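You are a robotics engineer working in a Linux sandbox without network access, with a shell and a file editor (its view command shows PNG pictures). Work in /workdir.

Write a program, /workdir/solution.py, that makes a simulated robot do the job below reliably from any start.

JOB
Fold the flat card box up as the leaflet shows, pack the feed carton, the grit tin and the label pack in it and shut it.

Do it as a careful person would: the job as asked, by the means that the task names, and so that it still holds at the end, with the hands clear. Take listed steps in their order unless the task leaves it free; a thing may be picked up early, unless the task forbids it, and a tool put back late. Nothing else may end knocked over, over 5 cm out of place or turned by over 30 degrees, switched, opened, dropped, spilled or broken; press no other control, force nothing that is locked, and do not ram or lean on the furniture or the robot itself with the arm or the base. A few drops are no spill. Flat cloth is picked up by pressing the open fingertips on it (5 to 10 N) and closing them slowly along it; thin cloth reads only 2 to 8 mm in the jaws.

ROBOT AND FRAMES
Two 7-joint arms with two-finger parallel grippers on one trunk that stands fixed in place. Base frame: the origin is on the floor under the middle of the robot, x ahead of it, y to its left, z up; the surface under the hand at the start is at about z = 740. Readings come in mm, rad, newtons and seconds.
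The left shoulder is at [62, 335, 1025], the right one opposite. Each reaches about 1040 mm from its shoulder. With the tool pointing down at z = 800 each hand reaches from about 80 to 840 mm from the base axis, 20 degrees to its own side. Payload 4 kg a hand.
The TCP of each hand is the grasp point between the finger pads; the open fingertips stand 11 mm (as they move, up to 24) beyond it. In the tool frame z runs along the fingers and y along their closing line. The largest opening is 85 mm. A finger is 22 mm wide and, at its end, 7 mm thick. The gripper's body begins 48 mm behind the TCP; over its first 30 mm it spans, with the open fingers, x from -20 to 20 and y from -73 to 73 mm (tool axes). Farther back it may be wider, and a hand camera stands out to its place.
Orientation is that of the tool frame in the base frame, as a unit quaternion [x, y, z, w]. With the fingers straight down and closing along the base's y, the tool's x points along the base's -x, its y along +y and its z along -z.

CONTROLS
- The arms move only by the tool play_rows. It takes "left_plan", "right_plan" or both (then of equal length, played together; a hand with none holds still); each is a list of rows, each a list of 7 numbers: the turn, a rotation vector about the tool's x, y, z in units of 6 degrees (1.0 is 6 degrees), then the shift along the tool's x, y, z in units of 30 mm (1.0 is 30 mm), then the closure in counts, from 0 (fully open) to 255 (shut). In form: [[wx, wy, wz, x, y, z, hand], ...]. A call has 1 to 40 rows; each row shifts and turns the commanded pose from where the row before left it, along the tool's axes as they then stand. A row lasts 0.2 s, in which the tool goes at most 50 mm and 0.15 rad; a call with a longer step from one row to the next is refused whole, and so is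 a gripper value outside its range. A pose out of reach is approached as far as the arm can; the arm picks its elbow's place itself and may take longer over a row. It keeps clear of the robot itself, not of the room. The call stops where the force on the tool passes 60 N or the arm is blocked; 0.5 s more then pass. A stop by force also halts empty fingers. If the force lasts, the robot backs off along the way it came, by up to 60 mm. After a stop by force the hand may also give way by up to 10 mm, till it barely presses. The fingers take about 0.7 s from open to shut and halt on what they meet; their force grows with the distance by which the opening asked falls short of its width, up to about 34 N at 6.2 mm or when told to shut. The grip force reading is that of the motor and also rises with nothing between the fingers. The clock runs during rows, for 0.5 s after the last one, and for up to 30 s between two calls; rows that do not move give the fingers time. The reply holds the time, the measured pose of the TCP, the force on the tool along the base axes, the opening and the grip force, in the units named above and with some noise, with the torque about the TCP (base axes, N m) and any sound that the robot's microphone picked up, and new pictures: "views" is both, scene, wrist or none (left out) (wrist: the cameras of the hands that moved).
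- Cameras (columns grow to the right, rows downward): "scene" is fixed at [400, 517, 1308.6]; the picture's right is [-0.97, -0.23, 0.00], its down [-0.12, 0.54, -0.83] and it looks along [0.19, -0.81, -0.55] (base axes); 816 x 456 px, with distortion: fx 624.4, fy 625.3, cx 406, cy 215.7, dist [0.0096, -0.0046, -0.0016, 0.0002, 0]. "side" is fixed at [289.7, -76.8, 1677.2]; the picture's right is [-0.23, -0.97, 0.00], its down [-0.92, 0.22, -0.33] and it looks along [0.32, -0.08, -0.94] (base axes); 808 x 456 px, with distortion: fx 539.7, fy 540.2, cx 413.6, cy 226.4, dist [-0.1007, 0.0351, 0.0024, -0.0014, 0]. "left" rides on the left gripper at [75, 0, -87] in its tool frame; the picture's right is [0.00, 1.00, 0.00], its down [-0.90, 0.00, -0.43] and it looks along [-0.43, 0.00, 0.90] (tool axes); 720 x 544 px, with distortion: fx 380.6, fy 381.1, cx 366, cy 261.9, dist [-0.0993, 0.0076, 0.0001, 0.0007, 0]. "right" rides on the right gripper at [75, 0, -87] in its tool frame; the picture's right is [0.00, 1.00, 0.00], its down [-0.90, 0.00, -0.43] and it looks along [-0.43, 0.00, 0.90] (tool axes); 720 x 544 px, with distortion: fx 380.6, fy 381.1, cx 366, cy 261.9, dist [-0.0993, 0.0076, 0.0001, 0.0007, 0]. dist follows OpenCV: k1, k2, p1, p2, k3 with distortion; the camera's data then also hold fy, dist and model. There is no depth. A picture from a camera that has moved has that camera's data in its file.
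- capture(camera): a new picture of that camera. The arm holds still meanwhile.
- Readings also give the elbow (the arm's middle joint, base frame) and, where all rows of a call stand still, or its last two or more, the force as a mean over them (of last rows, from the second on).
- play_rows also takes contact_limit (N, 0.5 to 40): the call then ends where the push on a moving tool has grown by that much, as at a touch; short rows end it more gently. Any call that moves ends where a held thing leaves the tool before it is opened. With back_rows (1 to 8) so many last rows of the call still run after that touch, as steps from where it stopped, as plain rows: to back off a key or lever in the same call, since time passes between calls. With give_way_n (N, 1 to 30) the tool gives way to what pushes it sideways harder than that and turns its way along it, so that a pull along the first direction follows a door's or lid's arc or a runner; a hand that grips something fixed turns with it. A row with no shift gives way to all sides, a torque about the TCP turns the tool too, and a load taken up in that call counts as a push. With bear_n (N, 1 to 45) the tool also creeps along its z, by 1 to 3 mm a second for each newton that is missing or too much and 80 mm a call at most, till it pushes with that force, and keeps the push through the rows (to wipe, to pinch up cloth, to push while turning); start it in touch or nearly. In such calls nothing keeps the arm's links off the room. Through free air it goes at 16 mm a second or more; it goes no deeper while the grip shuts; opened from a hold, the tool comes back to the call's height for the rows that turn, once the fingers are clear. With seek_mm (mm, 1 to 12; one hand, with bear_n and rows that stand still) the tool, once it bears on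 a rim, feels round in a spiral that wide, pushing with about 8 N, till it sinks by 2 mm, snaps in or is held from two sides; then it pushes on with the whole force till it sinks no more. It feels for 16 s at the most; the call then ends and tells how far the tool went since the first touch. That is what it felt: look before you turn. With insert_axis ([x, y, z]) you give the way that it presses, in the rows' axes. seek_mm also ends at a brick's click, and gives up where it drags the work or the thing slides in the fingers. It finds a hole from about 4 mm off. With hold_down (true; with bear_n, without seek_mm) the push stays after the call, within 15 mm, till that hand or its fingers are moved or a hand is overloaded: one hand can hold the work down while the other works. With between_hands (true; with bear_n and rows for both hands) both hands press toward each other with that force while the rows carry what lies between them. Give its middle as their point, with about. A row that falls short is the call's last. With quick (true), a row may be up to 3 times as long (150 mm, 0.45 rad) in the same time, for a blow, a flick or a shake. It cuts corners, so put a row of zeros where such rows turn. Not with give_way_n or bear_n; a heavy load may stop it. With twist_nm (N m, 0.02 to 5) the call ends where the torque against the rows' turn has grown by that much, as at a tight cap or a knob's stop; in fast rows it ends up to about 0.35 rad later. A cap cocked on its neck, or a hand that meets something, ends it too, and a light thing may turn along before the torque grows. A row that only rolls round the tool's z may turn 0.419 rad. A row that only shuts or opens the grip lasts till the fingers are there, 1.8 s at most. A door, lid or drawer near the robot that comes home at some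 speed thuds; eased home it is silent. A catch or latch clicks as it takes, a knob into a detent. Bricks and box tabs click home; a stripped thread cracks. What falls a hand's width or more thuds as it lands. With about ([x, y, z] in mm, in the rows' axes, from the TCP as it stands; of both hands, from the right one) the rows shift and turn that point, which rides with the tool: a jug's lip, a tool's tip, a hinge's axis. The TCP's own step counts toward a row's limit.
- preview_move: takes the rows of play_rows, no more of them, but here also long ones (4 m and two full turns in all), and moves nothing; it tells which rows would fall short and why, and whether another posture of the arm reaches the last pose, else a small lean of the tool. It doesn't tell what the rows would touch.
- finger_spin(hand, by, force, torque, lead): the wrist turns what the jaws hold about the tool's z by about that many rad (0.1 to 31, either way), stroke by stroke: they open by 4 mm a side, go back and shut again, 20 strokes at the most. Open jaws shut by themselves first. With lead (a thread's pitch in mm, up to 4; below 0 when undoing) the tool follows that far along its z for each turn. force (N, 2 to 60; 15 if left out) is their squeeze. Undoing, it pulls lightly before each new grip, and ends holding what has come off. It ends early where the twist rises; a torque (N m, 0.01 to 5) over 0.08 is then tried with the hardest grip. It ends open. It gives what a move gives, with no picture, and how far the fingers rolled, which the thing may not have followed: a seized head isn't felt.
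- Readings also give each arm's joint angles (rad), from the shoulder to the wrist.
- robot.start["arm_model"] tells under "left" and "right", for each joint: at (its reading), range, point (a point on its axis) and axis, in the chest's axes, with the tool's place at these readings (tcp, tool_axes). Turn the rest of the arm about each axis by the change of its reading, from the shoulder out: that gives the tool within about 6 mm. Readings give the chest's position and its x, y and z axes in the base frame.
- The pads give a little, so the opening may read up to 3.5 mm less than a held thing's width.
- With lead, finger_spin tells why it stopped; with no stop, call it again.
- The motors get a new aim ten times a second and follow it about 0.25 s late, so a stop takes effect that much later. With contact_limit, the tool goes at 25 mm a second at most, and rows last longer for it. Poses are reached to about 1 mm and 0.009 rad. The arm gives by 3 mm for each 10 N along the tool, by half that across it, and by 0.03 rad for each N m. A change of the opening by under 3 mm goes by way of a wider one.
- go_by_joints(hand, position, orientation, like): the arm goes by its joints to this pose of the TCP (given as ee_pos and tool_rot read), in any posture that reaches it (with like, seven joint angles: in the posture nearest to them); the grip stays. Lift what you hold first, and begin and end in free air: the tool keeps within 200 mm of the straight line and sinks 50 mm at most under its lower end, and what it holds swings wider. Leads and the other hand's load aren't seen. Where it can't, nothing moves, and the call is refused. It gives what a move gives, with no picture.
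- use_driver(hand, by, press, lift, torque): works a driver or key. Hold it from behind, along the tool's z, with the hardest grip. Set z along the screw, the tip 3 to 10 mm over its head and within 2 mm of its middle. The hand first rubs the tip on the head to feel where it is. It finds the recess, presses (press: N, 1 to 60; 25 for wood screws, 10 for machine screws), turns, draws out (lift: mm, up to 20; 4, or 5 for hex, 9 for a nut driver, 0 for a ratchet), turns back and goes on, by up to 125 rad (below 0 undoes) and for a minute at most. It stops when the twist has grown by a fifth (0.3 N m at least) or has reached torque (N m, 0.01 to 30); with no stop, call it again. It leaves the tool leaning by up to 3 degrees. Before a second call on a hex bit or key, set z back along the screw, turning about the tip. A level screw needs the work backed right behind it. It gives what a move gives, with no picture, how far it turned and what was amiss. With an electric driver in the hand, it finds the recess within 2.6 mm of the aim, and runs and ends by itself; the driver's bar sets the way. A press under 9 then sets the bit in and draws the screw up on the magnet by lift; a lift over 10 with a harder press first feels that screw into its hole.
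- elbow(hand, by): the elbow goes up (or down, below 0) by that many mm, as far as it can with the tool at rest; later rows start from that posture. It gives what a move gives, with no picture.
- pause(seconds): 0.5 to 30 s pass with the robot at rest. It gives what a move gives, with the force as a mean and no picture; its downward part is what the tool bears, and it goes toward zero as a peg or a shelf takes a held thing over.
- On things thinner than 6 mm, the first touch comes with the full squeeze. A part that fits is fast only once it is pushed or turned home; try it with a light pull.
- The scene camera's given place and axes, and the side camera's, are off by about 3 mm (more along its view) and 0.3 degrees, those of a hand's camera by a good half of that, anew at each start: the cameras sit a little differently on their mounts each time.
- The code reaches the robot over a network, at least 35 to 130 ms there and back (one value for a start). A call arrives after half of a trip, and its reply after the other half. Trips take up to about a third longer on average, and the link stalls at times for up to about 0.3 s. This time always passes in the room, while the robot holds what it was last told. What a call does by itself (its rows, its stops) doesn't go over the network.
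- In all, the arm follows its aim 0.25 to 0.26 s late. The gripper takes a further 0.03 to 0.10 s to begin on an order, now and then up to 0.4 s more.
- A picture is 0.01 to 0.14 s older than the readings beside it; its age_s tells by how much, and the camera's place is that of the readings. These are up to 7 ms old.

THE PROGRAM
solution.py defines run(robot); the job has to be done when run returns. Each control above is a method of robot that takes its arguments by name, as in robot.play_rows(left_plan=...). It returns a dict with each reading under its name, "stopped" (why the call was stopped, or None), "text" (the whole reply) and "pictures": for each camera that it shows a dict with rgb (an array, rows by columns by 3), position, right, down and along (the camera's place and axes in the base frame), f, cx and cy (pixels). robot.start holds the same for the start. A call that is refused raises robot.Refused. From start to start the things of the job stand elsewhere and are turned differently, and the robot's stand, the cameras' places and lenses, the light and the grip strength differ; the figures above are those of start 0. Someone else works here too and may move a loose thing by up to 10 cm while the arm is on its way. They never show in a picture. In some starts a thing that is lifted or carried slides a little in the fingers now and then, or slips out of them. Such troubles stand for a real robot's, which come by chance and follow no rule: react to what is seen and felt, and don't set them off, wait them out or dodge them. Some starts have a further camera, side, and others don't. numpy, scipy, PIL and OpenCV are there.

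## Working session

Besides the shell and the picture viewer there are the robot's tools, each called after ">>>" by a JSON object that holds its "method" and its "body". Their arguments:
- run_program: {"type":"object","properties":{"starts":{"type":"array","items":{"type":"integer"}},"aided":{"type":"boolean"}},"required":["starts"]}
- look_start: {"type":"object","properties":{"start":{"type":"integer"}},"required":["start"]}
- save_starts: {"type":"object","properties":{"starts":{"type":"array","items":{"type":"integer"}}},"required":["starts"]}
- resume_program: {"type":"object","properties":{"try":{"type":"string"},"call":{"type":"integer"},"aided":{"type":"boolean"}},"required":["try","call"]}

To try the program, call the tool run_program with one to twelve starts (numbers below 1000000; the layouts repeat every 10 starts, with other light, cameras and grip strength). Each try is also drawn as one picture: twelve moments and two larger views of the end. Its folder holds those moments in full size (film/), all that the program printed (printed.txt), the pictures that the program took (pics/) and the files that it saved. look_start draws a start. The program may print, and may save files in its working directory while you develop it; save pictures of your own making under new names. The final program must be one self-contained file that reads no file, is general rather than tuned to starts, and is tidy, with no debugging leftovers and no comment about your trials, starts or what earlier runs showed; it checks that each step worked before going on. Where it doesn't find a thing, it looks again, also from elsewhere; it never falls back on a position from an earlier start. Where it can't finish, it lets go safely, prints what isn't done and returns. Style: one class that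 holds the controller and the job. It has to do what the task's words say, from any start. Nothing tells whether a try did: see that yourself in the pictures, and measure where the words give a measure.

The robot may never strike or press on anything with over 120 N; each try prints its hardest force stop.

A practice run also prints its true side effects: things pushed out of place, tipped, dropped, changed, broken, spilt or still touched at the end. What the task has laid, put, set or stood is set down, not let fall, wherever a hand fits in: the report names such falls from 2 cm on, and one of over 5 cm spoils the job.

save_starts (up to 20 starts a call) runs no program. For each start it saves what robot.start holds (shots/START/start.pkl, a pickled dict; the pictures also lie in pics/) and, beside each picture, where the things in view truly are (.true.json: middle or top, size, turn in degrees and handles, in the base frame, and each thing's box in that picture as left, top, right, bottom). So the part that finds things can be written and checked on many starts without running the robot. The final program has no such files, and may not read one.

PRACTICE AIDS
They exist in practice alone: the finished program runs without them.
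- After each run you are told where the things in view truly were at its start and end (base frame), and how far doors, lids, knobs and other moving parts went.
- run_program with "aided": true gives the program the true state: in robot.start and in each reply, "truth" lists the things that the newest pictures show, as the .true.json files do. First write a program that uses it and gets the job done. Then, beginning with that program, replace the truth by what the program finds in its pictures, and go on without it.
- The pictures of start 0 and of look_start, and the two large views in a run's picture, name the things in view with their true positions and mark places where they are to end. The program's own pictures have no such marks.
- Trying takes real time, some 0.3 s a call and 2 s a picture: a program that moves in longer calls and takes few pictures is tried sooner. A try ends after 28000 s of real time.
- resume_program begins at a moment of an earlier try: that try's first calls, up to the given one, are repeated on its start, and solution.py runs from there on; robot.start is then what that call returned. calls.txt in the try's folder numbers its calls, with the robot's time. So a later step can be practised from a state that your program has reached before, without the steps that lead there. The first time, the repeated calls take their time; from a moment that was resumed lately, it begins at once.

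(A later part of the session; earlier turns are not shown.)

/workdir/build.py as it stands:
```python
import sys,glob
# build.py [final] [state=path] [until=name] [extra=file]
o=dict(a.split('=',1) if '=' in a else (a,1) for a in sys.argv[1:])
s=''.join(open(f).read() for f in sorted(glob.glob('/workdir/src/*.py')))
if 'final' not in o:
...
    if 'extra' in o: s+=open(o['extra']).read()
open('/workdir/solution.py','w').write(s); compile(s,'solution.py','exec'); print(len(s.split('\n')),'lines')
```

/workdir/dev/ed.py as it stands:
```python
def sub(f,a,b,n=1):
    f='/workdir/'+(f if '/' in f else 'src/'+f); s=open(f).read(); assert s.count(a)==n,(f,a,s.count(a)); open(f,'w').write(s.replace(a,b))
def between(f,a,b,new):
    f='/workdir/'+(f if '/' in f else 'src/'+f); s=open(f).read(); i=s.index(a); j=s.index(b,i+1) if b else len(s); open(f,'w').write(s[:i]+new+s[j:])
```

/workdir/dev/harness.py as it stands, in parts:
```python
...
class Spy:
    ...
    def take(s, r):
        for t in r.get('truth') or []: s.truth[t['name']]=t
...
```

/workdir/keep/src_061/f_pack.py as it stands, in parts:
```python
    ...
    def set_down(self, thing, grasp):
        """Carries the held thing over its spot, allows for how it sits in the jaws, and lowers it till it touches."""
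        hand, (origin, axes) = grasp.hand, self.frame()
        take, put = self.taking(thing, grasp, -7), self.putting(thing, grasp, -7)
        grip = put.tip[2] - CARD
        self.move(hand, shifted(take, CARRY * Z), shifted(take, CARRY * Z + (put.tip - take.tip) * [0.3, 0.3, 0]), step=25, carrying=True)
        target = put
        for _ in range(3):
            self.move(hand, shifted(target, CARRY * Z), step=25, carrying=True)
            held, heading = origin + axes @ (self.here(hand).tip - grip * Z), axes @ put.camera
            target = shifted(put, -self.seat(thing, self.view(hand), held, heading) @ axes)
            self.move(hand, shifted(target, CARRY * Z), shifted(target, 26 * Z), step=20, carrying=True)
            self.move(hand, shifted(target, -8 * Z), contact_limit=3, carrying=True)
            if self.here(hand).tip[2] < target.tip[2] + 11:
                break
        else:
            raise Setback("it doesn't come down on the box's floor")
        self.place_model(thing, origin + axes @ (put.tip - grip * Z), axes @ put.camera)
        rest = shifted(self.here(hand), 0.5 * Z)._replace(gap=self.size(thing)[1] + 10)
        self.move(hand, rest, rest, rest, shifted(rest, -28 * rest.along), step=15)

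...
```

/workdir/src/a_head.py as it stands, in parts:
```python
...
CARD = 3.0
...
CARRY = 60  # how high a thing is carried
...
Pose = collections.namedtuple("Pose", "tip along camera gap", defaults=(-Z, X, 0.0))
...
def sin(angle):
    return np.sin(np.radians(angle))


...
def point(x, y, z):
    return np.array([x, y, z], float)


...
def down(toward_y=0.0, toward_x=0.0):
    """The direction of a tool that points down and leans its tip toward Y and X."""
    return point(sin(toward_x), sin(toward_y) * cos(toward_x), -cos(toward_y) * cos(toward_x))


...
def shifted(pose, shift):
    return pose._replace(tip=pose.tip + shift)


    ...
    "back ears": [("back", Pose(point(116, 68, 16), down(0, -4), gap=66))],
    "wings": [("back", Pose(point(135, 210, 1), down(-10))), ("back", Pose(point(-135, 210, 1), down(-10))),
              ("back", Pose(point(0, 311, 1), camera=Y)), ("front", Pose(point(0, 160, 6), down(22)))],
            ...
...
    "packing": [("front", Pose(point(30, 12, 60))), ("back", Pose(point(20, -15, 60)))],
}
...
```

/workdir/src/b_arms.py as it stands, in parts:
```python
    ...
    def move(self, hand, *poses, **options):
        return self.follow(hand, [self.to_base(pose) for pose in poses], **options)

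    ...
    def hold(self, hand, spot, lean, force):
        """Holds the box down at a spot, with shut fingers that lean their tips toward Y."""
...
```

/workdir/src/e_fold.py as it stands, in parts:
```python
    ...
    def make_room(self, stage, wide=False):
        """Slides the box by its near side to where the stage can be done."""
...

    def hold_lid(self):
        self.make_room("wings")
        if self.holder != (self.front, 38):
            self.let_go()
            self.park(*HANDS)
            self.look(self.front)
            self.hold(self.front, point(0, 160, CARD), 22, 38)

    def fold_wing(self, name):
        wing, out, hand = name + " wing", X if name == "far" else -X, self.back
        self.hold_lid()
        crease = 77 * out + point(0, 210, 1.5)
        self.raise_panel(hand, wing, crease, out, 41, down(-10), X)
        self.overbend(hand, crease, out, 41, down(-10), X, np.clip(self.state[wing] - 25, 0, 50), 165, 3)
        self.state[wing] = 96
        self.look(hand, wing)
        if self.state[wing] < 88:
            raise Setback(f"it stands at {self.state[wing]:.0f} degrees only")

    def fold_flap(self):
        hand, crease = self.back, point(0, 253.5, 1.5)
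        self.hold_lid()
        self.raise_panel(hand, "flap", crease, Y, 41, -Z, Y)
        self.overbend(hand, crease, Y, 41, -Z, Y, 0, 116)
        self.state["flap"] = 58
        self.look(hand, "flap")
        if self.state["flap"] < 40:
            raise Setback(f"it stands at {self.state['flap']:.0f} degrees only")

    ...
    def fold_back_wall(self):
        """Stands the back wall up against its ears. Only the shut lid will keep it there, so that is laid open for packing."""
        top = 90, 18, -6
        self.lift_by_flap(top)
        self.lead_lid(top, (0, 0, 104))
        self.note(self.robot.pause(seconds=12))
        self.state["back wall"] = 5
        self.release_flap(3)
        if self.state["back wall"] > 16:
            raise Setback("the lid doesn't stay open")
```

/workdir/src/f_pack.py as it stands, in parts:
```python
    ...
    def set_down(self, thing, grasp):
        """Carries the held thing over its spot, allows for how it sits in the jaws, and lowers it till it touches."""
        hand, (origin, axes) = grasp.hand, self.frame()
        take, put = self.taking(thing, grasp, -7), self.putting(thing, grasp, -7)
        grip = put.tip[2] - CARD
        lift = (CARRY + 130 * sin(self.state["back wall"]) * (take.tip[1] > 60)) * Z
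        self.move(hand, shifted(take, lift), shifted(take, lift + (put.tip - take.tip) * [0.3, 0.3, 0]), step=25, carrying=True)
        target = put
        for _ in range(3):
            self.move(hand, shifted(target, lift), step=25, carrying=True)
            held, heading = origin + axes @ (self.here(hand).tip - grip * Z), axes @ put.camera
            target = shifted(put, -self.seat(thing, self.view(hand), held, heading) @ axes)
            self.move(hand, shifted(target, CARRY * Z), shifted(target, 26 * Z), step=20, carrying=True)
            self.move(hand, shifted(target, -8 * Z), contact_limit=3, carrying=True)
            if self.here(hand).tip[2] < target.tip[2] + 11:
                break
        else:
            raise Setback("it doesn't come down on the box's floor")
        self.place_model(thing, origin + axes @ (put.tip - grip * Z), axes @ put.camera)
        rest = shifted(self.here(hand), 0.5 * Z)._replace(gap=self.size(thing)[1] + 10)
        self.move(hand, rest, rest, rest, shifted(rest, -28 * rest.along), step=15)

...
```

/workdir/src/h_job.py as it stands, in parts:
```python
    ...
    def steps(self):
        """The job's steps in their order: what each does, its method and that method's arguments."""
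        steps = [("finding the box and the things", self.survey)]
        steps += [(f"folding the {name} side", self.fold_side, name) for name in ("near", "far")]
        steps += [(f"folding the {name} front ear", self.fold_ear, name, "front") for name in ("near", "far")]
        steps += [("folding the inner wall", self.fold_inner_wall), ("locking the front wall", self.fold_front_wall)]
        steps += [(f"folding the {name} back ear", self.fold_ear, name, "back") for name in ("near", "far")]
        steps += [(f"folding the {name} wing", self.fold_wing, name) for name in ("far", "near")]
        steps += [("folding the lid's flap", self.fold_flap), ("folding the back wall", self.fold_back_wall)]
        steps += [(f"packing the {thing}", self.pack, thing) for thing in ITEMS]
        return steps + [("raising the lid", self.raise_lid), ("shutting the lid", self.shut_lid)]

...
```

```bash
cd /workdir && cp -r src keep/src_064 && python3 - <<'E'
exec(open('dev/ed.py').read())
sub('f_pack.py','''        lift = (CARRY + 130 * sin(self.state["back wall"]) * (take.tip[1] > 60)) * Z
        self.move(hand, shifted(take, lift), shifted(take, lift + (put.tip''','''        self.move(hand, shifted(take, CARRY * Z), shifted(take, CARRY * Z + (put.tip''')
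sub('f_pack.py','''shifted(target, lift), step''','''shifted(target, CARRY * Z), step''')
between('a_head.py','''    "wings": [''','''    "packing": [''','''    "flap": [("back", Pose(point(0, 311, 1), camera=Y)), ("front", Pose(point(0, 160, 6), down(22)))],
    "lid": [("back", Pose(point(0, 270, 62), down(-60))), ("back", Pose(point(0, 213, 27), down(-60))),
            ("back", Pose(point(0, 26, 196), down(12))), ("front", Pose(point(0, -66, 56), down(62)))],
    "wings": [("back", Pose(point(135, 210, 1), down(-10))), ("back", Pose(point(-135, 210, 1), down(-10))),
              ("front", Pose(point(0, 160, 6), down(22)))],
''')
s=open('src/e_fold.py').read()
i=s.index('    def fold_wing'); j=s.index('    def fold_flap'); wing=s[i:j]; s=s[:i]+s[j:]+'\n'+wing.rstrip('\n')+'\n'; open('src/e_fold.py','w').write(s)
sub('e_fold.py','''    def hold_lid(self):
        self.make_room("wings")
''','''    def hold_lid(self):
''')
sub('e_fold.py','''            self.hold(self.front, point(0, 160, CARD), 22, 38)
''','''            self.hold(self.front, point(0, 160, CARD), 22, 38)
            self.state["back wall"] = 0.0
''')
sub('e_fold.py','''    def fold_flap(self):
        hand, crease = self.back, point(0, 253.5, 1.5)
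''','''    def raise_flap(self):
        """Bends the flap up, which gives the jaws something to lift the lid by."""
        hand, crease = self.back, point(0, 253.5, 1.5)
        self.make_room("flap")
''')
sub('e_fold.py','''-X, self.back
        self.hold_lid()''','''-X, self.back
        self.make_room("wings")
        self.hold_lid()''')
sub('e_fold.py','''        """Stands the back wall up against its ears. Only the shut lid will keep it there, so that is laid open for packing."""
''','''        """Stands the back wall up against its ears, and folds the flap in while laying the lid open again.

        Nothing but the shut lid keeps the back wall up.
        """
''')
between('h_job.py','''        steps += [(f"folding the {name} wing"''','''        steps += [(f"packing''','''        steps += [("raising the lid's flap", self.raise_flap), ("folding the back wall", self.fold_back_wall)]
        steps += [(f"folding the {name} wing", self.fold_wing, name) for name in ("far", "near")]
''')
E
(python3 dev/mock.py 0 1 2 3 4 > /tmp/m1.txt 2>&1 & python3 dev/mock.py 5 6 7 8 9 > /tmp/m2.txt 2>&1; wait); cat /tmp/m1.txt /tmp/m2.txt | grep -E "layout|place|back wall|lid|wing|Setback|Not|Error" | cut -c1-140; python3 build.py; sed -n '/def hold_lid/,$p' src/e_fold.py
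```

```text
layout 0
      place far side [ 510. -280.  384.] 0.3
      place back ears [ 440. -182.  348.] 0.1
   raising the lid's flap {'right': [268.0, 449.0]}
   folding the back wall {'right': [268.0, 470.0]}
   folding the far wing {'right': [268.0, 449.0]}
   raising the lid {'right': [268.0, 369.0]}
   shutting the lid {'right': [268.0, 419.0]}
layout 1
      place wings [530. -42.   0.] 0.3
layout 2
      place far side [550. -56. 198.] 0.2
   folding the far wing {'right': [488.0, 729.0]}
layout 3
      place far side [ 530. -154.  192.] 0.4
   folding the back wall {'left': [382.0, 733.0]}
layout 4
      place far side [530. -84.   0.] 0.4
layout 5
      place front wall [520. -70. 360.] 0.3
layout 6
      place far side [530.  56. 192.] 0.4
layout 7
      place far side [550. -28. 186.] 0.4
layout 8
layout 9
      place front wall [530. -28. 168.] 0.3
1561 lines
    def hold_lid(self):
        if self.holder != (self.front, 38):
            self.let_go()
            self.park(*HANDS)
            self.look(self.front)
            self.hold(self.front, point(0, 160, CARD), 22, 38)
            self.state["back wall"] = 0.0

    def raise_flap(self):
        """Bends the flap up, which gives the jaws something to lift the lid by."""
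        hand, crease = self.back, point(0, 253.5, 1.5)
        self.make_room("flap")
        self.hold_lid()
        self.raise_panel(hand, "flap", crease, Y, 41, -Z, Y)
        self.overbend(hand, crease, Y, 41, -Z, Y, 0, 116)
        self.state["flap"] = 58
        self.look(hand, "flap")
        if self.state["flap"] < 40:
            raise Setback(f"it stands at {self.state['flap']:.0f} degrees only")

    @staticmethod
    def round_flap(wall, lid, flap, distance=20, gap=0):
        """The pose of jaws that come over the flap's free edge, with their tips so far from its crease."""
        spot, normal = on_lid(wall, lid, distance, flap)
        return Pose(spot - CARD / 2 * normal, -ray(wall + lid + flap), X, gap)

    def lead_lid(self, start, end):
        """Leads the held flap between two sets of angles of back wall, lid and flap."""
        self.move(self.back, *[self.round_flap(*angles) for angles in np.linspace(start, end, 11)[1:]], step=20)

    def lift_by_flap(self, top):
        """Takes the flap between the jaws and swings lid and back wall up by it."""
        hand = self.back
        self.make_room("lid")
        self.hold_front_wall(62, 20)
        self.look(hand, *["back wall"] * bool(self.state["back wall"]), "flap")
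        start = self.state["back wall"], 0, self.state["flap"]
        self.travel(hand, self.round_flap(*start, 90, 30), 150)
        self.move(hand, self.round_flap(*start, 19, 30), step=25)
        self.set_gap(hand, 0)
        self.state["back wall"] = 34
        self.lead_lid(start, top)
        if self.reading[hand + "_finger_gap"] < 1.2:
            raise Setback("the jaws haven't got the flap")

    def release_flap(self, wall):
        """Eases the flap to where it rests, lets it go and looks at the back wall."""
        self.move(self.back, self.round_flap(wall, 0, 55), step=20)
        self.set_gap(self.back, 30)
        self.move(self.back, self.round_flap(wall, 0, 55, 90, 30), step=20)
        self.look(self.back, "back wall")

    def fold_back_wall(self):
        """Stands the back wall up against its ears, and folds the flap in while laying the lid open again.

        Nothing but the shut lid keeps the back wall up.
        """
        top = 90, 18, -6
        self.lift_by_flap(top)
        self.lead_lid(top, (0, 0, 104))
        self.note(self.robot.pause(seconds=12))
        self.state["back wall"] = 5
        self.release_flap(3)
        if self.state["back wall"] > 16:
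            raise Setback("the lid doesn't stay open")

    def fold_wing(self, name):
        wing, out, hand = name + " wing", X if name == "far" else -X, self.back
        self.make_room("wings")
        self.hold_lid()
        crease = 77 * out + point(0, 210, 1.5)
        self.raise_panel(hand, wing, crease, out, 41, down(-10), X)
        self.overbend(hand, crease, out, 41, down(-10), X, np.clip(self.state[wing] - 25, 0, 50), 165, 3)
        self.state[wing] = 96
        self.look(hand, wing)
        if self.state[wing] < 88:
            raise Setback(f"it stands at {self.state[wing]:.0f} degrees only")
```

```bash
cd /workdir && ls && wc -l src/*.py solution.py && cat build.py && cat src/h_job.py
```

```text
build.py
dev
keep
pics
runs
shots
solution.py
src
start0
tab.py
   195 src/a_head.py
   140 src/b_arms.py
   258 src/c_eyes.py
   237 src/d_look.py
   320 src/e_fold.py
   216 src/f_pack.py
    66 src/g_shut.py
    38 src/h_job.py
  1560 solution.py
  3030 total
import sys,glob
# build.py [final] [state=path] [until=name] [extra=file]
o=dict(a.split('=',1) if '=' in a else (a,1) for a in sys.argv[1:])
s=''.join(open(f).read() for f in sorted(glob.glob('/workdir/src/*.py')))
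if 'final' not in o:
    s+=open('/workdir/dev/harness.py').read()+f"\nSTATE={open(o['state']).read() if 'state' in o else ''!r}\nUNTIL={o.get('until','')!r}\nFIRST={o.get('first','')!r}\n"
    if 'extra' in o: s+=open(o['extra']).read()
open('/workdir/solution.py','w').write(s); compile(s,'solution.py','exec'); print(len(s.split('\n')),'lines')

    # ------------------------------------------------------------------ the job

    def steps(self):
        """The job's steps in their order: what each does, its method and that method's arguments."""
        steps = [("finding the box and the things", self.survey)]
        steps += [(f"folding the {name} side", self.fold_side, name) for name in ("near", "far")]
        steps += [(f"folding the {name} front ear", self.fold_ear, name, "front") for name in ("near", "far")]
        steps += [("folding the inner wall", self.fold_inner_wall), ("locking the front wall", self.fold_front_wall)]
        steps += [(f"folding the {name} back ear", self.fold_ear, name, "back") for name in ("near", "far")]
        steps += [("raising the lid's flap", self.raise_flap), ("folding the back wall", self.fold_back_wall)]
        steps += [(f"folding the {name} wing", self.fold_wing, name) for name in ("far", "near")]
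        steps += [(f"packing the {thing}", self.pack, thing) for thing in ITEMS]
        return steps + [("raising the lid", self.raise_lid), ("shutting the lid", self.shut_lid)]

    def attempt(self, name, method, *arguments):
        """Tries a step a few times, taking the hands away after each setback."""
        for retry in range(5):
            self.retry = retry
            try:
                if retry and self.ground is not None:
                    self.review()
                method(*arguments)
                return True
            except (Setback, self.robot.Refused) as setback:
                print(f"Setback in {name}: {setback}")
                self.retreat()
        return False

    def run(self):
        steps = self.steps()
        while steps and self.attempt(*steps[0]):
            steps.pop(0)
        print("Not done: " + "; ".join(step[0] for step in steps) if steps else "The box is folded, packed and shut.")


def run(robot):
    BoxPacker(robot).run()
```

```bash
cd /workdir && python3 build.py && cp -r src keep/src_065
```

```text
1561 lines
```

>>> {"method": "run_program", "body": {"starts": [100,101,102,103,104,105,106,107,108,109], "aided": false}}

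```text
start 100: the program ran to its end; ended at 823 s after 375 calls; force stops 0; side effects: none; picture: runs/065_start100/film.png
truly, at the start (base frame, mm): flat card box middle [523.0, -253.0, 741.0], turned -3.0 degrees; feed carton middle [643.0, 53.0, 749.0], turned 148.0 degrees; flat card box inside top [523.0, -251.0, 743.0], turned -3.0 degrees; grit tin middle [704.0, -104.0, 749.0], turned -10.0 degrees; label pack middle [714.0, -265.0, 749.0], turned -71.0 degrees; flat card box lid flap middle [536.0, 20.0, 741.0], turned to 0.0 degrees (shut 90.0, open 0.0); flat card box left lid wing middle [437.0, -58.0, 741.0], turned to 0.0 degrees (shut 90.0, open 0.0); flat card box inner wall middle [516.0, -404.0, 741.0], turned to 0.0 degrees (shut 90.0, open 0.0); flat card box lid middle [532.0, -66.0, 741.0], turned to -0.0 degrees (shut 90.0, open 0.0); flat card box wall top middle [517.0, -377.0, 741.0], turned to -0.0 degrees (shut 90.0, open 0.0); flat card box front wall middle [518.0, -349.0, 741.0], turned to -0.0 degrees (shut 90.0, open 0.0); flat card box right front ear middle [624.0, -355.0, 741.0], turned to -0.0 degrees (shut 90.0, open 0.0); flat card box left front ear middle [412.0, -345.0, 741.0], turned to -0.0 degrees (shut 90.0, open 0.0); flat card box right lid wing middle [628.0, -68.0, 741.0], turned to 0.0 degrees (shut 90.0, open 0.0); flat card box left back ear middle [422.0, -152.0, 741.0], turned to 0.0 degrees (shut 90.0, open 0.0); flat card box back wall middle [528.0, -157.0, 741.0], turned to -0.0 degrees (shut 90.0, open 0.0)
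truly, at the end (base frame, mm): flat card box middle [450.0, -186.0, 741.0], turned -12.0 degrees; feed carton middle [417.0, -208.0, 752.0], turned 168.0 degrees; flat card box inside top [450.0, -185.0, 743.0], turned -12.0 degrees; grit tin middle [492.0, -215.0, 752.0], turned -4.0 degrees; label pack middle [458.0, -157.0, 752.0], turned -11.0 degrees; flat card box wall top middle [436.0, -254.0, 791.0], turned to 83.3 degrees (shut 90.0, open 0.0); flat card box left front ear middle [385.0, -243.0, 766.0], turned to 89.6 degrees (shut 90.0, open 0.0); flat card box front wall middle [436.0, -257.0, 766.0], turned to 89.4 degrees (shut 90.0, open 0.0); flat card box lid flap middle [438.0, -245.0, 771.0], turned to 87.3 degrees (shut 90.0, open 0.0); flat card box inner wall middle [437.0, -250.0, 767.0], turned to 95.8 degrees (shut 90.0, open 0.0); flat card box right front ear middle [488.0, -264.0, 766.0], turned to 89.6 degrees (shut 90.0, open 0.0); flat card box left lid wing middle [376.0, -167.0, 772.0], turned to 92.9 degrees (shut 90.0, open 0.0); flat card box lid middle [451.0, -179.0, 791.0], turned to 92.4 degrees (shut 90.0, open 0.0); flat card box left side middle [370.0, -170.0, 766.0], turned to 89.2 degrees (shut 90.0, open 0.0); flat card box left back ear middle [411.0, -108.0, 766.0], turned to 89.5 degrees (shut 90.0, open 0.0); flat card box back wall middle [465.0, -115.0, 766.0], turned to 87.4 degrees (shut 90.0, open 0.0)
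truly, parts that move: flat card box lid flap turns from 90 (shut) to 0 (open) degrees: 0 at the start, -4.2 to 117.9 on the way, 87.3 at the end; flat card box left lid wing turns from 90 (shut) to 0 (open) degrees: 0 at the start, 0 to 162.3 on the way, 92.9 at the end; flat card box inner wall turns from 90 (shut) to 0 (open) degrees: 0 at the start, 0 to 142.5 on the way, 95.8 at the end; flat card box lid turns from 90 (shut) to 0 (open) degrees: -0 at the start, -0.4 to 92.4 on the way, 92.4 at the end; flat card box wall top turns from 90 (shut) to 0 (open) degrees: -0 at the start, -0 to 84 on the way, 83.3 at the end; flat card box front wall turns from 90 (shut) to 0 (open) degrees: -0 at the start, -0.1 to 90.5 on the way, 89.4 at the end; flat card box right front ear turns from 90 (shut) to 0 (open) degrees: -0 at the start, -11 to 149.1 on the way, 89.6 at the end; flat card box left front ear turns from 90 (shut) to 0 (open) degrees: -0 at the start, -18.3 to 150.5 on the way, 89.6 at the end
Setback in packing the label pack: stopped in row 7 (right hand): the held thing left the tool; the commanded pose is now the measured one
  at call 308
The box is folded, packed and shut.
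calls 375 t 822.7 cpu 55 wall 1612

start 101: the program ran to its end; ended at 746 s after 323 calls; force stops 0; side effects: none; picture: runs/065_start101/film.png
truly, at the start (base frame, mm): flat card box middle [533.0, -49.0, 741.0], turned 9.0 degrees; feed carton middle [764.0, 108.0, 749.0], turned 61.0 degrees; flat card box inside top [533.0, -47.0, 743.0], turned 9.0 degrees; grit tin middle [709.0, 216.0, 749.0], turned 13.0 degrees; label pack middle [724.0, -26.0, 749.0], turned -91.0 degrees; flat card box inner wall middle [557.0, -199.0, 741.0], turned to 0.0 degrees (shut 90.0, open 0.0); flat card box left front ear middle [444.0, -162.0, 741.0], turned to -0.0 degrees (shut 90.0, open 0.0); flat card box wall top middle [553.0, -171.0, 741.0], turned to -0.0 degrees (shut 90.0, open 0.0); flat card box front wall middle [549.0, -144.0, 741.0], turned to -0.0 degrees (shut 90.0, open 0.0); flat card box lid flap middle [490.0, 221.0, 741.0], turned to 0.0 degrees (shut 90.0, open 0.0); flat card box lid middle [504.0, 136.0, 741.0], turned to -0.0 degrees (shut 90.0, open 0.0); flat card box right lid wing middle [597.0, 154.0, 741.0], turned to 0.0 degrees (shut 90.0, open 0.0); flat card box left lid wing middle [409.0, 124.0, 741.0], turned to 0.0 degrees (shut 90.0, open 0.0); flat card box left side middle [428.0, -66.0, 741.0], turned to -0.0 degrees (shut 90.0, open 0.0); flat card box right front ear middle [653.0, -128.0, 741.0], turned to -0.0 degrees (shut 90.0, open 0.0); flat card box back wall middle [518.0, 46.0, 741.0], turned to -0.0 degrees (shut 90.0, open 0.0)
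truly, at the end (base frame, mm): flat card box middle [541.0, -62.0, 741.0], turned 0.0 degrees; feed carton middle [514.0, -91.0, 752.0], turned 1.0 degrees; flat card box inside top [541.0, -61.0, 743.0], turned 0.0 degrees; grit tin middle [584.0, -83.0, 752.0], turned 10.0 degrees; label pack middle [541.0, -33.0, 752.0], turned -180.0 degrees; flat card box wall top middle [541.0, -131.0, 791.0], turned to 78.5 degrees (shut 90.0, open 0.0); flat card box left front ear middle [489.0, -131.0, 766.0], turned to 89.6 degrees (shut 90.0, open 0.0); flat card box front wall middle [541.0, -134.0, 766.0], turned to 89.5 degrees (shut 90.0, open 0.0); flat card box inner wall middle [541.0, -127.0, 768.0], turned to 100.5 degrees (shut 90.0, open 0.0); flat card box lid flap middle [541.0, -123.0, 769.0], turned to 86.9 degrees (shut 90.0, open 0.0); flat card box right front ear middle [594.0, -131.0, 766.0], turned to 89.6 degrees (shut 90.0, open 0.0); flat card box lid middle [541.0, -55.0, 790.0], turned to 92.9 degrees (shut 90.0, open 0.0); flat card box left lid wing middle [465.0, -58.0, 771.0], turned to 93.5 degrees (shut 90.0, open 0.0); flat card box left side middle [459.0, -62.0, 766.0], turned to 89.3 degrees (shut 90.0, open 0.0); flat card box left back ear middle [487.0, 6.0, 766.0], turned to 89.4 degrees (shut 90.0, open 0.0); flat card box back wall middle [541.0, 10.0, 766.0], turned to 87.9 degrees (shut 90.0, open 0.0)
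truly, parts that move: flat card box inner wall turns from 90 (shut) to 0 (open) degrees: 0 at the start, 0 to 145.5 on the way, 100.5 at the end; flat card box left front ear turns from 90 (shut) to 0 (open) degrees: -0 at the start, -23.5 to 152.7 on the way, 89.6 at the end; flat card box wall top turns from 90 (shut) to 0 (open) degrees: -0 at the start, -0 to 80.3 on the way, 78.5 at the end; flat card box front wall turns from 90 (shut) to 0 (open) degrees: -0 at the start, -0.2 to 90.5 on the way, 89.5 at the end; flat card box lid flap turns from 90 (shut) to 0 (open) degrees: 0 at the start, -4.7 to 121.4 on the way, 86.9 at the end; flat card box lid turns from 90 (shut) to 0 (open) degrees: -0 at the start, -1.7 to 92.9 on the way, 92.9 at the end; flat card box right lid wing turns from 90 (shut) to 0 (open) degrees: 0 at the start, 0 to 161.8 on the way, 92.4 at the end; flat card box left lid wing turns from 90 (shut) to 0 (open) degrees: 0 at the start, 0 to 163.4 on the way, 93.5 at the end
The box is folded, packed and shut.
calls 323 t 745.7 cpu 52 wall 1419

start 102: the program ran to its end; ended at 732 s after 331 calls; force stops 0; side effects: none; picture: runs/065_start102/film.png
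truly, at the start (base frame, mm): flat card box middle [658.0, -100.0, 741.0], turned -178.0 degrees; feed carton middle [669.0, 166.0, 749.0], turned 99.0 degrees; flat card box inside top [658.0, -102.0, 743.0], turned -178.0 degrees; grit tin middle [774.0, 182.0, 749.0], turned 176.0 degrees; label pack middle [832.0, 28.0, 749.0], turned 89.0 degrees; flat card box right back ear middle [555.0, -199.0, 741.0], turned to 0.0 degrees (shut 90.0, open 0.0); flat card box right lid wing middle [568.0, -293.0, 741.0], turned to 0.0 degrees (shut 90.0, open 0.0); flat card box right side middle [551.0, -103.0, 741.0], turned to -0.0 degrees (shut 90.0, open 0.0); flat card box back wall middle [660.0, -196.0, 741.0], turned to -0.0 degrees (shut 90.0, open 0.0); flat card box lid middle [663.0, -287.0, 741.0], turned to 0.0 degrees (shut 90.0, open 0.0); flat card box right front ear middle [549.0, -6.0, 741.0], turned to -0.0 degrees (shut 90.0, open 0.0); flat card box lid flap middle [666.0, -374.0, 741.0], turned to 0.0 degrees (shut 90.0, open 0.0); flat card box front wall middle [655.0, -4.0, 741.0], turned to -0.0 degrees (shut 90.0, open 0.0); flat card box left lid wing middle [759.0, -287.0, 741.0], turned to 0.0 degrees (shut 90.0, open 0.0); flat card box left back ear middle [766.0, -193.0, 741.0], turned to 0.0 degrees (shut 90.0, open 0.0); red tray middle [640.0, 465.0, 760.0], turned -90.0 degrees
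truly, at the end (base frame, mm): flat card box middle [553.0, -39.0, 741.0], turned -161.0 degrees; feed carton middle [518.0, -19.0, 752.0], turned 19.0 degrees; flat card box inside top [553.0, -41.0, 743.0], turned -161.0 degrees; grit tin middle [589.0, -7.0, 752.0], turned 179.0 degrees; label pack middle [562.0, -67.0, 752.0], turned 17.0 degrees; flat card box wall top middle [531.0, 26.0, 791.0], turned to 82.2 degrees (shut 90.0, open 0.0); flat card box right front ear middle [481.0, 9.0, 766.0], turned to 89.6 degrees (shut 90.0, open 0.0); flat card box front wall middle [530.0, 29.0, 766.0], turned to 89.5 degrees (shut 90.0, open 0.0); flat card box lid flap middle [534.0, 18.0, 771.0], turned to 87.3 degrees (shut 90.0, open 0.0); flat card box inner wall middle [532.0, 22.0, 767.0], turned to 96.9 degrees (shut 90.0, open 0.0); flat card box left front ear middle [581.0, 42.0, 766.0], turned to 89.6 degrees (shut 90.0, open 0.0); flat card box right lid wing middle [482.0, -67.0, 772.0], turned to 92.6 degrees (shut 90.0, open 0.0); flat card box lid middle [555.0, -46.0, 791.0], turned to 92.3 degrees (shut 90.0, open 0.0); flat card box right side middle [475.0, -65.0, 766.0], turned to 89.2 degrees (shut 90.0, open 0.0); flat card box back wall middle [576.0, -108.0, 766.0], turned to 87.4 degrees (shut 90.0, open 0.0); flat card box left lid wing middle [626.0, -19.0, 772.0], turned to 92.2 degrees (shut 90.0, open 0.0)
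truly, parts that move: flat card box right back ear turns from 90 (shut) to 0 (open) degrees: 0 at the start, -18.8 to 172 on the way, 89.6 at the end; flat card box right lid wing turns from 90 (shut) to 0 (open) degrees: 0 at the start, 0 to 161.7 on the way, 92.6 at the end; flat card box right side turns from 90 (shut) to 0 (open) degrees: -0 at the start, -0 to 142.8 on the way, 89.2 at the end; flat card box back wall turns from 90 (shut) to 0 (open) degrees: -0 at the start, -1 to 90.7 on the way, 87.4 at the end; flat card box lid turns from 90 (shut) to 0 (open) degrees: 0 at the start, -0.6 to 92.4 on the way, 92.3 at the end; flat card box right front ear turns from 90 (shut) to 0 (open) degrees: -0 at the start, -18.8 to 157.8 on the way, 89.6 at the end; flat card box lid flap turns from 90 (shut) to 0 (open) degrees: 0 at the start, -4.9 to 118.9 on the way, 87.3 at the end; flat card box front wall turns from 90 (shut) to 0 (open) degrees: -0 at the start, -0.2 to 90.6 on the way, 89.5 at the end
The box is folded, packed and shut.
calls 331 t 732.2 cpu 39 wall 1461

start 103: the program ran to its end; ended at 818 s after 355 calls; force stops 0; side effects: none; picture: runs/065_start103/film.png
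truly, at the start (base frame, mm): flat card box middle [645.0, -249.0, 741.0], turned -176.0 degrees; feed carton middle [709.0, 132.0, 749.0], turned 33.0 degrees; flat card box inside top [645.0, -250.0, 743.0], turned -176.0 degrees; grit tin middle [650.0, 24.0, 749.0], turned 1.0 degrees; label pack middle [797.0, -161.0, 749.0], turned 92.0 degrees; flat card box right side middle [539.0, -255.0, 741.0], turned to -0.0 degrees (shut 90.0, open 0.0); flat card box right back ear middle [545.0, -351.0, 741.0], turned to 0.0 degrees (shut 90.0, open 0.0); flat card box right front ear middle [533.0, -158.0, 741.0], turned to -0.0 degrees (shut 90.0, open 0.0); flat card box back wall middle [651.0, -345.0, 741.0], turned to -0.0 degrees (shut 90.0, open 0.0); flat card box front wall middle [639.0, -153.0, 741.0], turned to -0.0 degrees (shut 90.0, open 0.0); flat card box right lid wing middle [562.0, -445.0, 741.0], turned to 0.0 degrees (shut 90.0, open 0.0); flat card box wall top middle [637.0, -125.0, 741.0], turned to -0.0 degrees (shut 90.0, open 0.0); flat card box inner wall middle [636.0, -97.0, 741.0], turned to 0.0 degrees (shut 90.0, open 0.0); red tray middle [540.0, 365.0, 760.0], turned -90.0 degrees; flat card box lid middle [657.0, -436.0, 741.0], turned to 0.0 degrees (shut 90.0, open 0.0); flat card box left side middle [751.0, -242.0, 741.0], turned to -0.0 degrees (shut 90.0, open 0.0)
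truly, at the end (base frame, mm): flat card box middle [522.0, -77.0, 741.0], turned -180.0 degrees; feed carton middle [496.0, -47.0, 752.0], turned -1.0 degrees; flat card box inside top [522.0, -79.0, 743.0], turned -180.0 degrees; grit tin middle [565.0, -54.0, 752.0], turned 4.0 degrees; label pack middle [521.0, -104.0, 752.0], turned 180.0 degrees; flat card box wall top middle [522.0, -8.0, 791.0], turned to 86.0 degrees (shut 90.0, open 0.0); flat card box right front ear middle [469.0, -9.0, 766.0], turned to 89.6 degrees (shut 90.0, open 0.0); flat card box front wall middle [522.0, -5.0, 766.0], turned to 89.4 degrees (shut 90.0, open 0.0); flat card box lid flap middle [522.0, -17.0, 769.0], turned to 86.7 degrees (shut 90.0, open 0.0); flat card box inner wall middle [522.0, -12.0, 767.0], turned to 93.2 degrees (shut 90.0, open 0.0); flat card box left front ear middle [574.0, -8.0, 766.0], turned to 89.6 degrees (shut 90.0, open 0.0); flat card box right lid wing middle [446.0, -81.0, 771.0], turned to 92.5 degrees (shut 90.0, open 0.0); flat card box lid middle [522.0, -84.0, 790.0], turned to 92.9 degrees (shut 90.0, open 0.0); flat card box right side middle [440.0, -77.0, 766.0], turned to 89.3 degrees (shut 90.0, open 0.0); flat card box right back ear middle [468.0, -146.0, 766.0], turned to 89.5 degrees (shut 90.0, open 0.0); flat card box back wall middle [523.0, -150.0, 766.0], turned to 87.5 degrees (shut 90.0, open 0.0)
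truly, parts that move: flat card box right side turns from 90 (shut) to 0 (open) degrees: -0 at the start, -0 to 142.6 on the way, 89.3 at the end; flat card box right back ear turns from 90 (shut) to 0 (open) degrees: 0 at the start, -18.3 to 172 on the way, 89.5 at the end; flat card box right front ear turns from 90 (shut) to 0 (open) degrees: -0 at the start, -18.4 to 149.9 on the way, 89.6 at the end; flat card box back wall turns from 90 (shut) to 0 (open) degrees: -0 at the start, -1 to 90.6 on the way, 87.5 at the end; flat card box front wall turns from 90 (shut) to 0 (open) degrees: -0 at the start, -0.2 to 90.5 on the way, 89.4 at the end; flat card box right lid wing turns from 90 (shut) to 0 (open) degrees: 0 at the start, 0 to 161.5 on the way, 92.5 at the end; flat card box wall top turns from 90 (shut) to 0 (open) degrees: -0 at the start, -0 to 88.4 on the way, 86 at the end; flat card box inner wall turns from 90 (shut) to 0 (open) degrees: 0 at the start, 0 to 146.7 on the way, 93.2 at the end
The box is folded, packed and shut.
calls 355 t 817.7 cpu 69 wall 1541

start 104: the program ran to its end; ended at 805 s after 355 calls; force stops 0; side effects: none; picture: runs/065_start104/film.png
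truly, at the start (base frame, mm): flat card box middle [608.0, -63.0, 741.0], turned 13.0 degrees; feed carton middle [746.0, 172.0, 749.0], turned 88.0 degrees; flat card box inside top [608.0, -62.0, 743.0], turned 13.0 degrees; grit tin middle [782.0, -36.0, 749.0], turned -80.0 degrees; label pack middle [676.0, -314.0, 749.0], turned -167.0 degrees; flat card box lid flap middle [547.0, 203.0, 741.0], turned to 0.0 degrees (shut 90.0, open 0.0); flat card box lid middle [566.0, 119.0, 741.0], turned to -0.0 degrees (shut 90.0, open 0.0); flat card box left lid wing middle [473.0, 101.0, 741.0], turned to 0.0 degrees (shut 90.0, open 0.0); flat card box left front ear middle [527.0, -182.0, 741.0], turned to -0.0 degrees (shut 90.0, open 0.0); flat card box right lid wing middle [659.0, 144.0, 741.0], turned to 0.0 degrees (shut 90.0, open 0.0); flat card box back wall middle [587.0, 30.0, 741.0], turned to -0.0 degrees (shut 90.0, open 0.0); flat card box left back ear middle [484.0, 6.0, 741.0], turned to 0.0 degrees (shut 90.0, open 0.0); flat card box left side middle [505.0, -87.0, 741.0], turned to -0.0 degrees (shut 90.0, open 0.0); flat card box inner wall middle [643.0, -211.0, 741.0], turned to 0.0 degrees (shut 90.0, open 0.0); flat card box wall top middle [636.0, -184.0, 741.0], turned to -0.0 degrees (shut 90.0, open 0.0); red tray middle [540.0, 415.0, 760.0], turned -90.0 degrees
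truly, at the end (base frame, mm): flat card box middle [533.0, -88.0, 741.0], turned 1.0 degrees; feed carton middle [506.0, -114.0, 752.0], turned 1.0 degrees; flat card box inside top [533.0, -86.0, 743.0], turned 1.0 degrees; grit tin middle [575.0, -106.0, 752.0], turned -98.0 degrees; label pack middle [534.0, -57.0, 752.0], turned -179.0 degrees; flat card box wall top middle [533.0, -156.0, 791.0], turned to 78.2 degrees (shut 90.0, open 0.0); flat card box left front ear middle [481.0, -157.0, 766.0], turned to 89.6 degrees (shut 90.0, open 0.0); flat card box front wall middle [533.0, -160.0, 766.0], turned to 89.5 degrees (shut 90.0, open 0.0); flat card box lid flap middle [533.0, -148.0, 771.0], turned to 87.3 degrees (shut 90.0, open 0.0); flat card box inner wall middle [533.0, -153.0, 768.0], turned to 100.8 degrees (shut 90.0, open 0.0); flat card box right front ear middle [586.0, -156.0, 766.0], turned to 89.6 degrees (shut 90.0, open 0.0); flat card box left lid wing middle [457.0, -84.0, 772.0], turned to 93.2 degrees (shut 90.0, open 0.0); flat card box lid middle [533.0, -81.0, 791.0], turned to 92.4 degrees (shut 90.0, open 0.0); flat card box left side middle [451.0, -89.0, 766.0], turned to 89.3 degrees (shut 90.0, open 0.0); flat card box left back ear middle [478.0, -20.0, 766.0], turned to 89.4 degrees (shut 90.0, open 0.0); flat card box back wall middle [532.0, -15.0, 766.0], turned to 87.4 degrees (shut 90.0, open 0.0)
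truly, parts that move: flat card box lid flap turns from 90 (shut) to 0 (open) degrees: 0 at the start, -4.6 to 120.7 on the way, 87.3 at the end; flat card box lid turns from 90 (shut) to 0 (open) degrees: -0 at the start, -0.5 to 92.4 on the way, 92.4 at the end; flat card box left lid wing turns from 90 (shut) to 0 (open) degrees: 0 at the start, 0 to 162.5 on the way, 93.2 at the end; flat card box left front ear turns from 90 (shut) to 0 (open) degrees: -0 at the start, -23.6 to 148.7 on the way, 89.6 at the end; flat card box right lid wing turns from 90 (shut) to 0 (open) degrees: 0 at the start, 0 to 163.8 on the way, 93.7 at the end; flat card box back wall turns from 90 (shut) to 0 (open) degrees: -0 at the start, -0.9 to 90.6 on the way, 87.4 at the end; flat card box left back ear turns from 90 (shut) to 0 (open) degrees: 0 at the start, -23.6 to 171.9 on the way, 89.4 at the end; flat card box left side turns from 90 (shut) to 0 (open) degrees: -0 at the start, -0 to 144.6 on the way, 89.3 at the end
Setback in packing the feed carton: the fingers came down on something
  at call 250
The box is folded, packed and shut.
calls 355 t 805.3 cpu 57 wall 1661

start 105: the program ran to its end; ended at 723 s after 317 calls; force stops 0; side effects: none; picture: runs/065_start105/film.png
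truly, at the start (base frame, mm): flat card box middle [512.0, -74.0, 741.0], turned -18.0 degrees; feed carton middle [727.0, 192.0, 749.0], turned 67.0 degrees; flat card box inside top [513.0, -72.0, 743.0], turned -18.0 degrees; grit tin middle [739.0, 83.0, 749.0], turned -93.0 degrees; label pack middle [630.0, -259.0, 749.0], turned -81.0 degrees; flat card box inner wall middle [464.0, -218.0, 741.0], turned to 0.0 degrees (shut 90.0, open 0.0); flat card box wall top middle [473.0, -191.0, 741.0], turned to -0.0 degrees (shut 90.0, open 0.0); flat card box front wall middle [482.0, -165.0, 741.0], turned to -0.0 degrees (shut 90.0, open 0.0); flat card box right front ear middle [582.0, -200.0, 741.0], turned to -0.0 degrees (shut 90.0, open 0.0); flat card box left lid wing middle [482.0, 137.0, 741.0], turned to 0.0 degrees (shut 90.0, open 0.0); flat card box left back ear middle [442.0, 51.0, 741.0], turned to 0.0 degrees (shut 90.0, open 0.0); flat card box left front ear middle [381.0, -133.0, 741.0], turned to -0.0 degrees (shut 90.0, open 0.0); flat card box lid middle [571.0, 104.0, 741.0], turned to -0.0 degrees (shut 90.0, open 0.0); flat card box right side middle [613.0, -107.0, 741.0], turned to -0.0 degrees (shut 90.0, open 0.0); flat card box back wall middle [543.0, 18.0, 741.0], turned to -0.0 degrees (shut 90.0, open 0.0); flat card box left side middle [412.0, -40.0, 741.0], turned to -0.0 degrees (shut 90.0, open 0.0)
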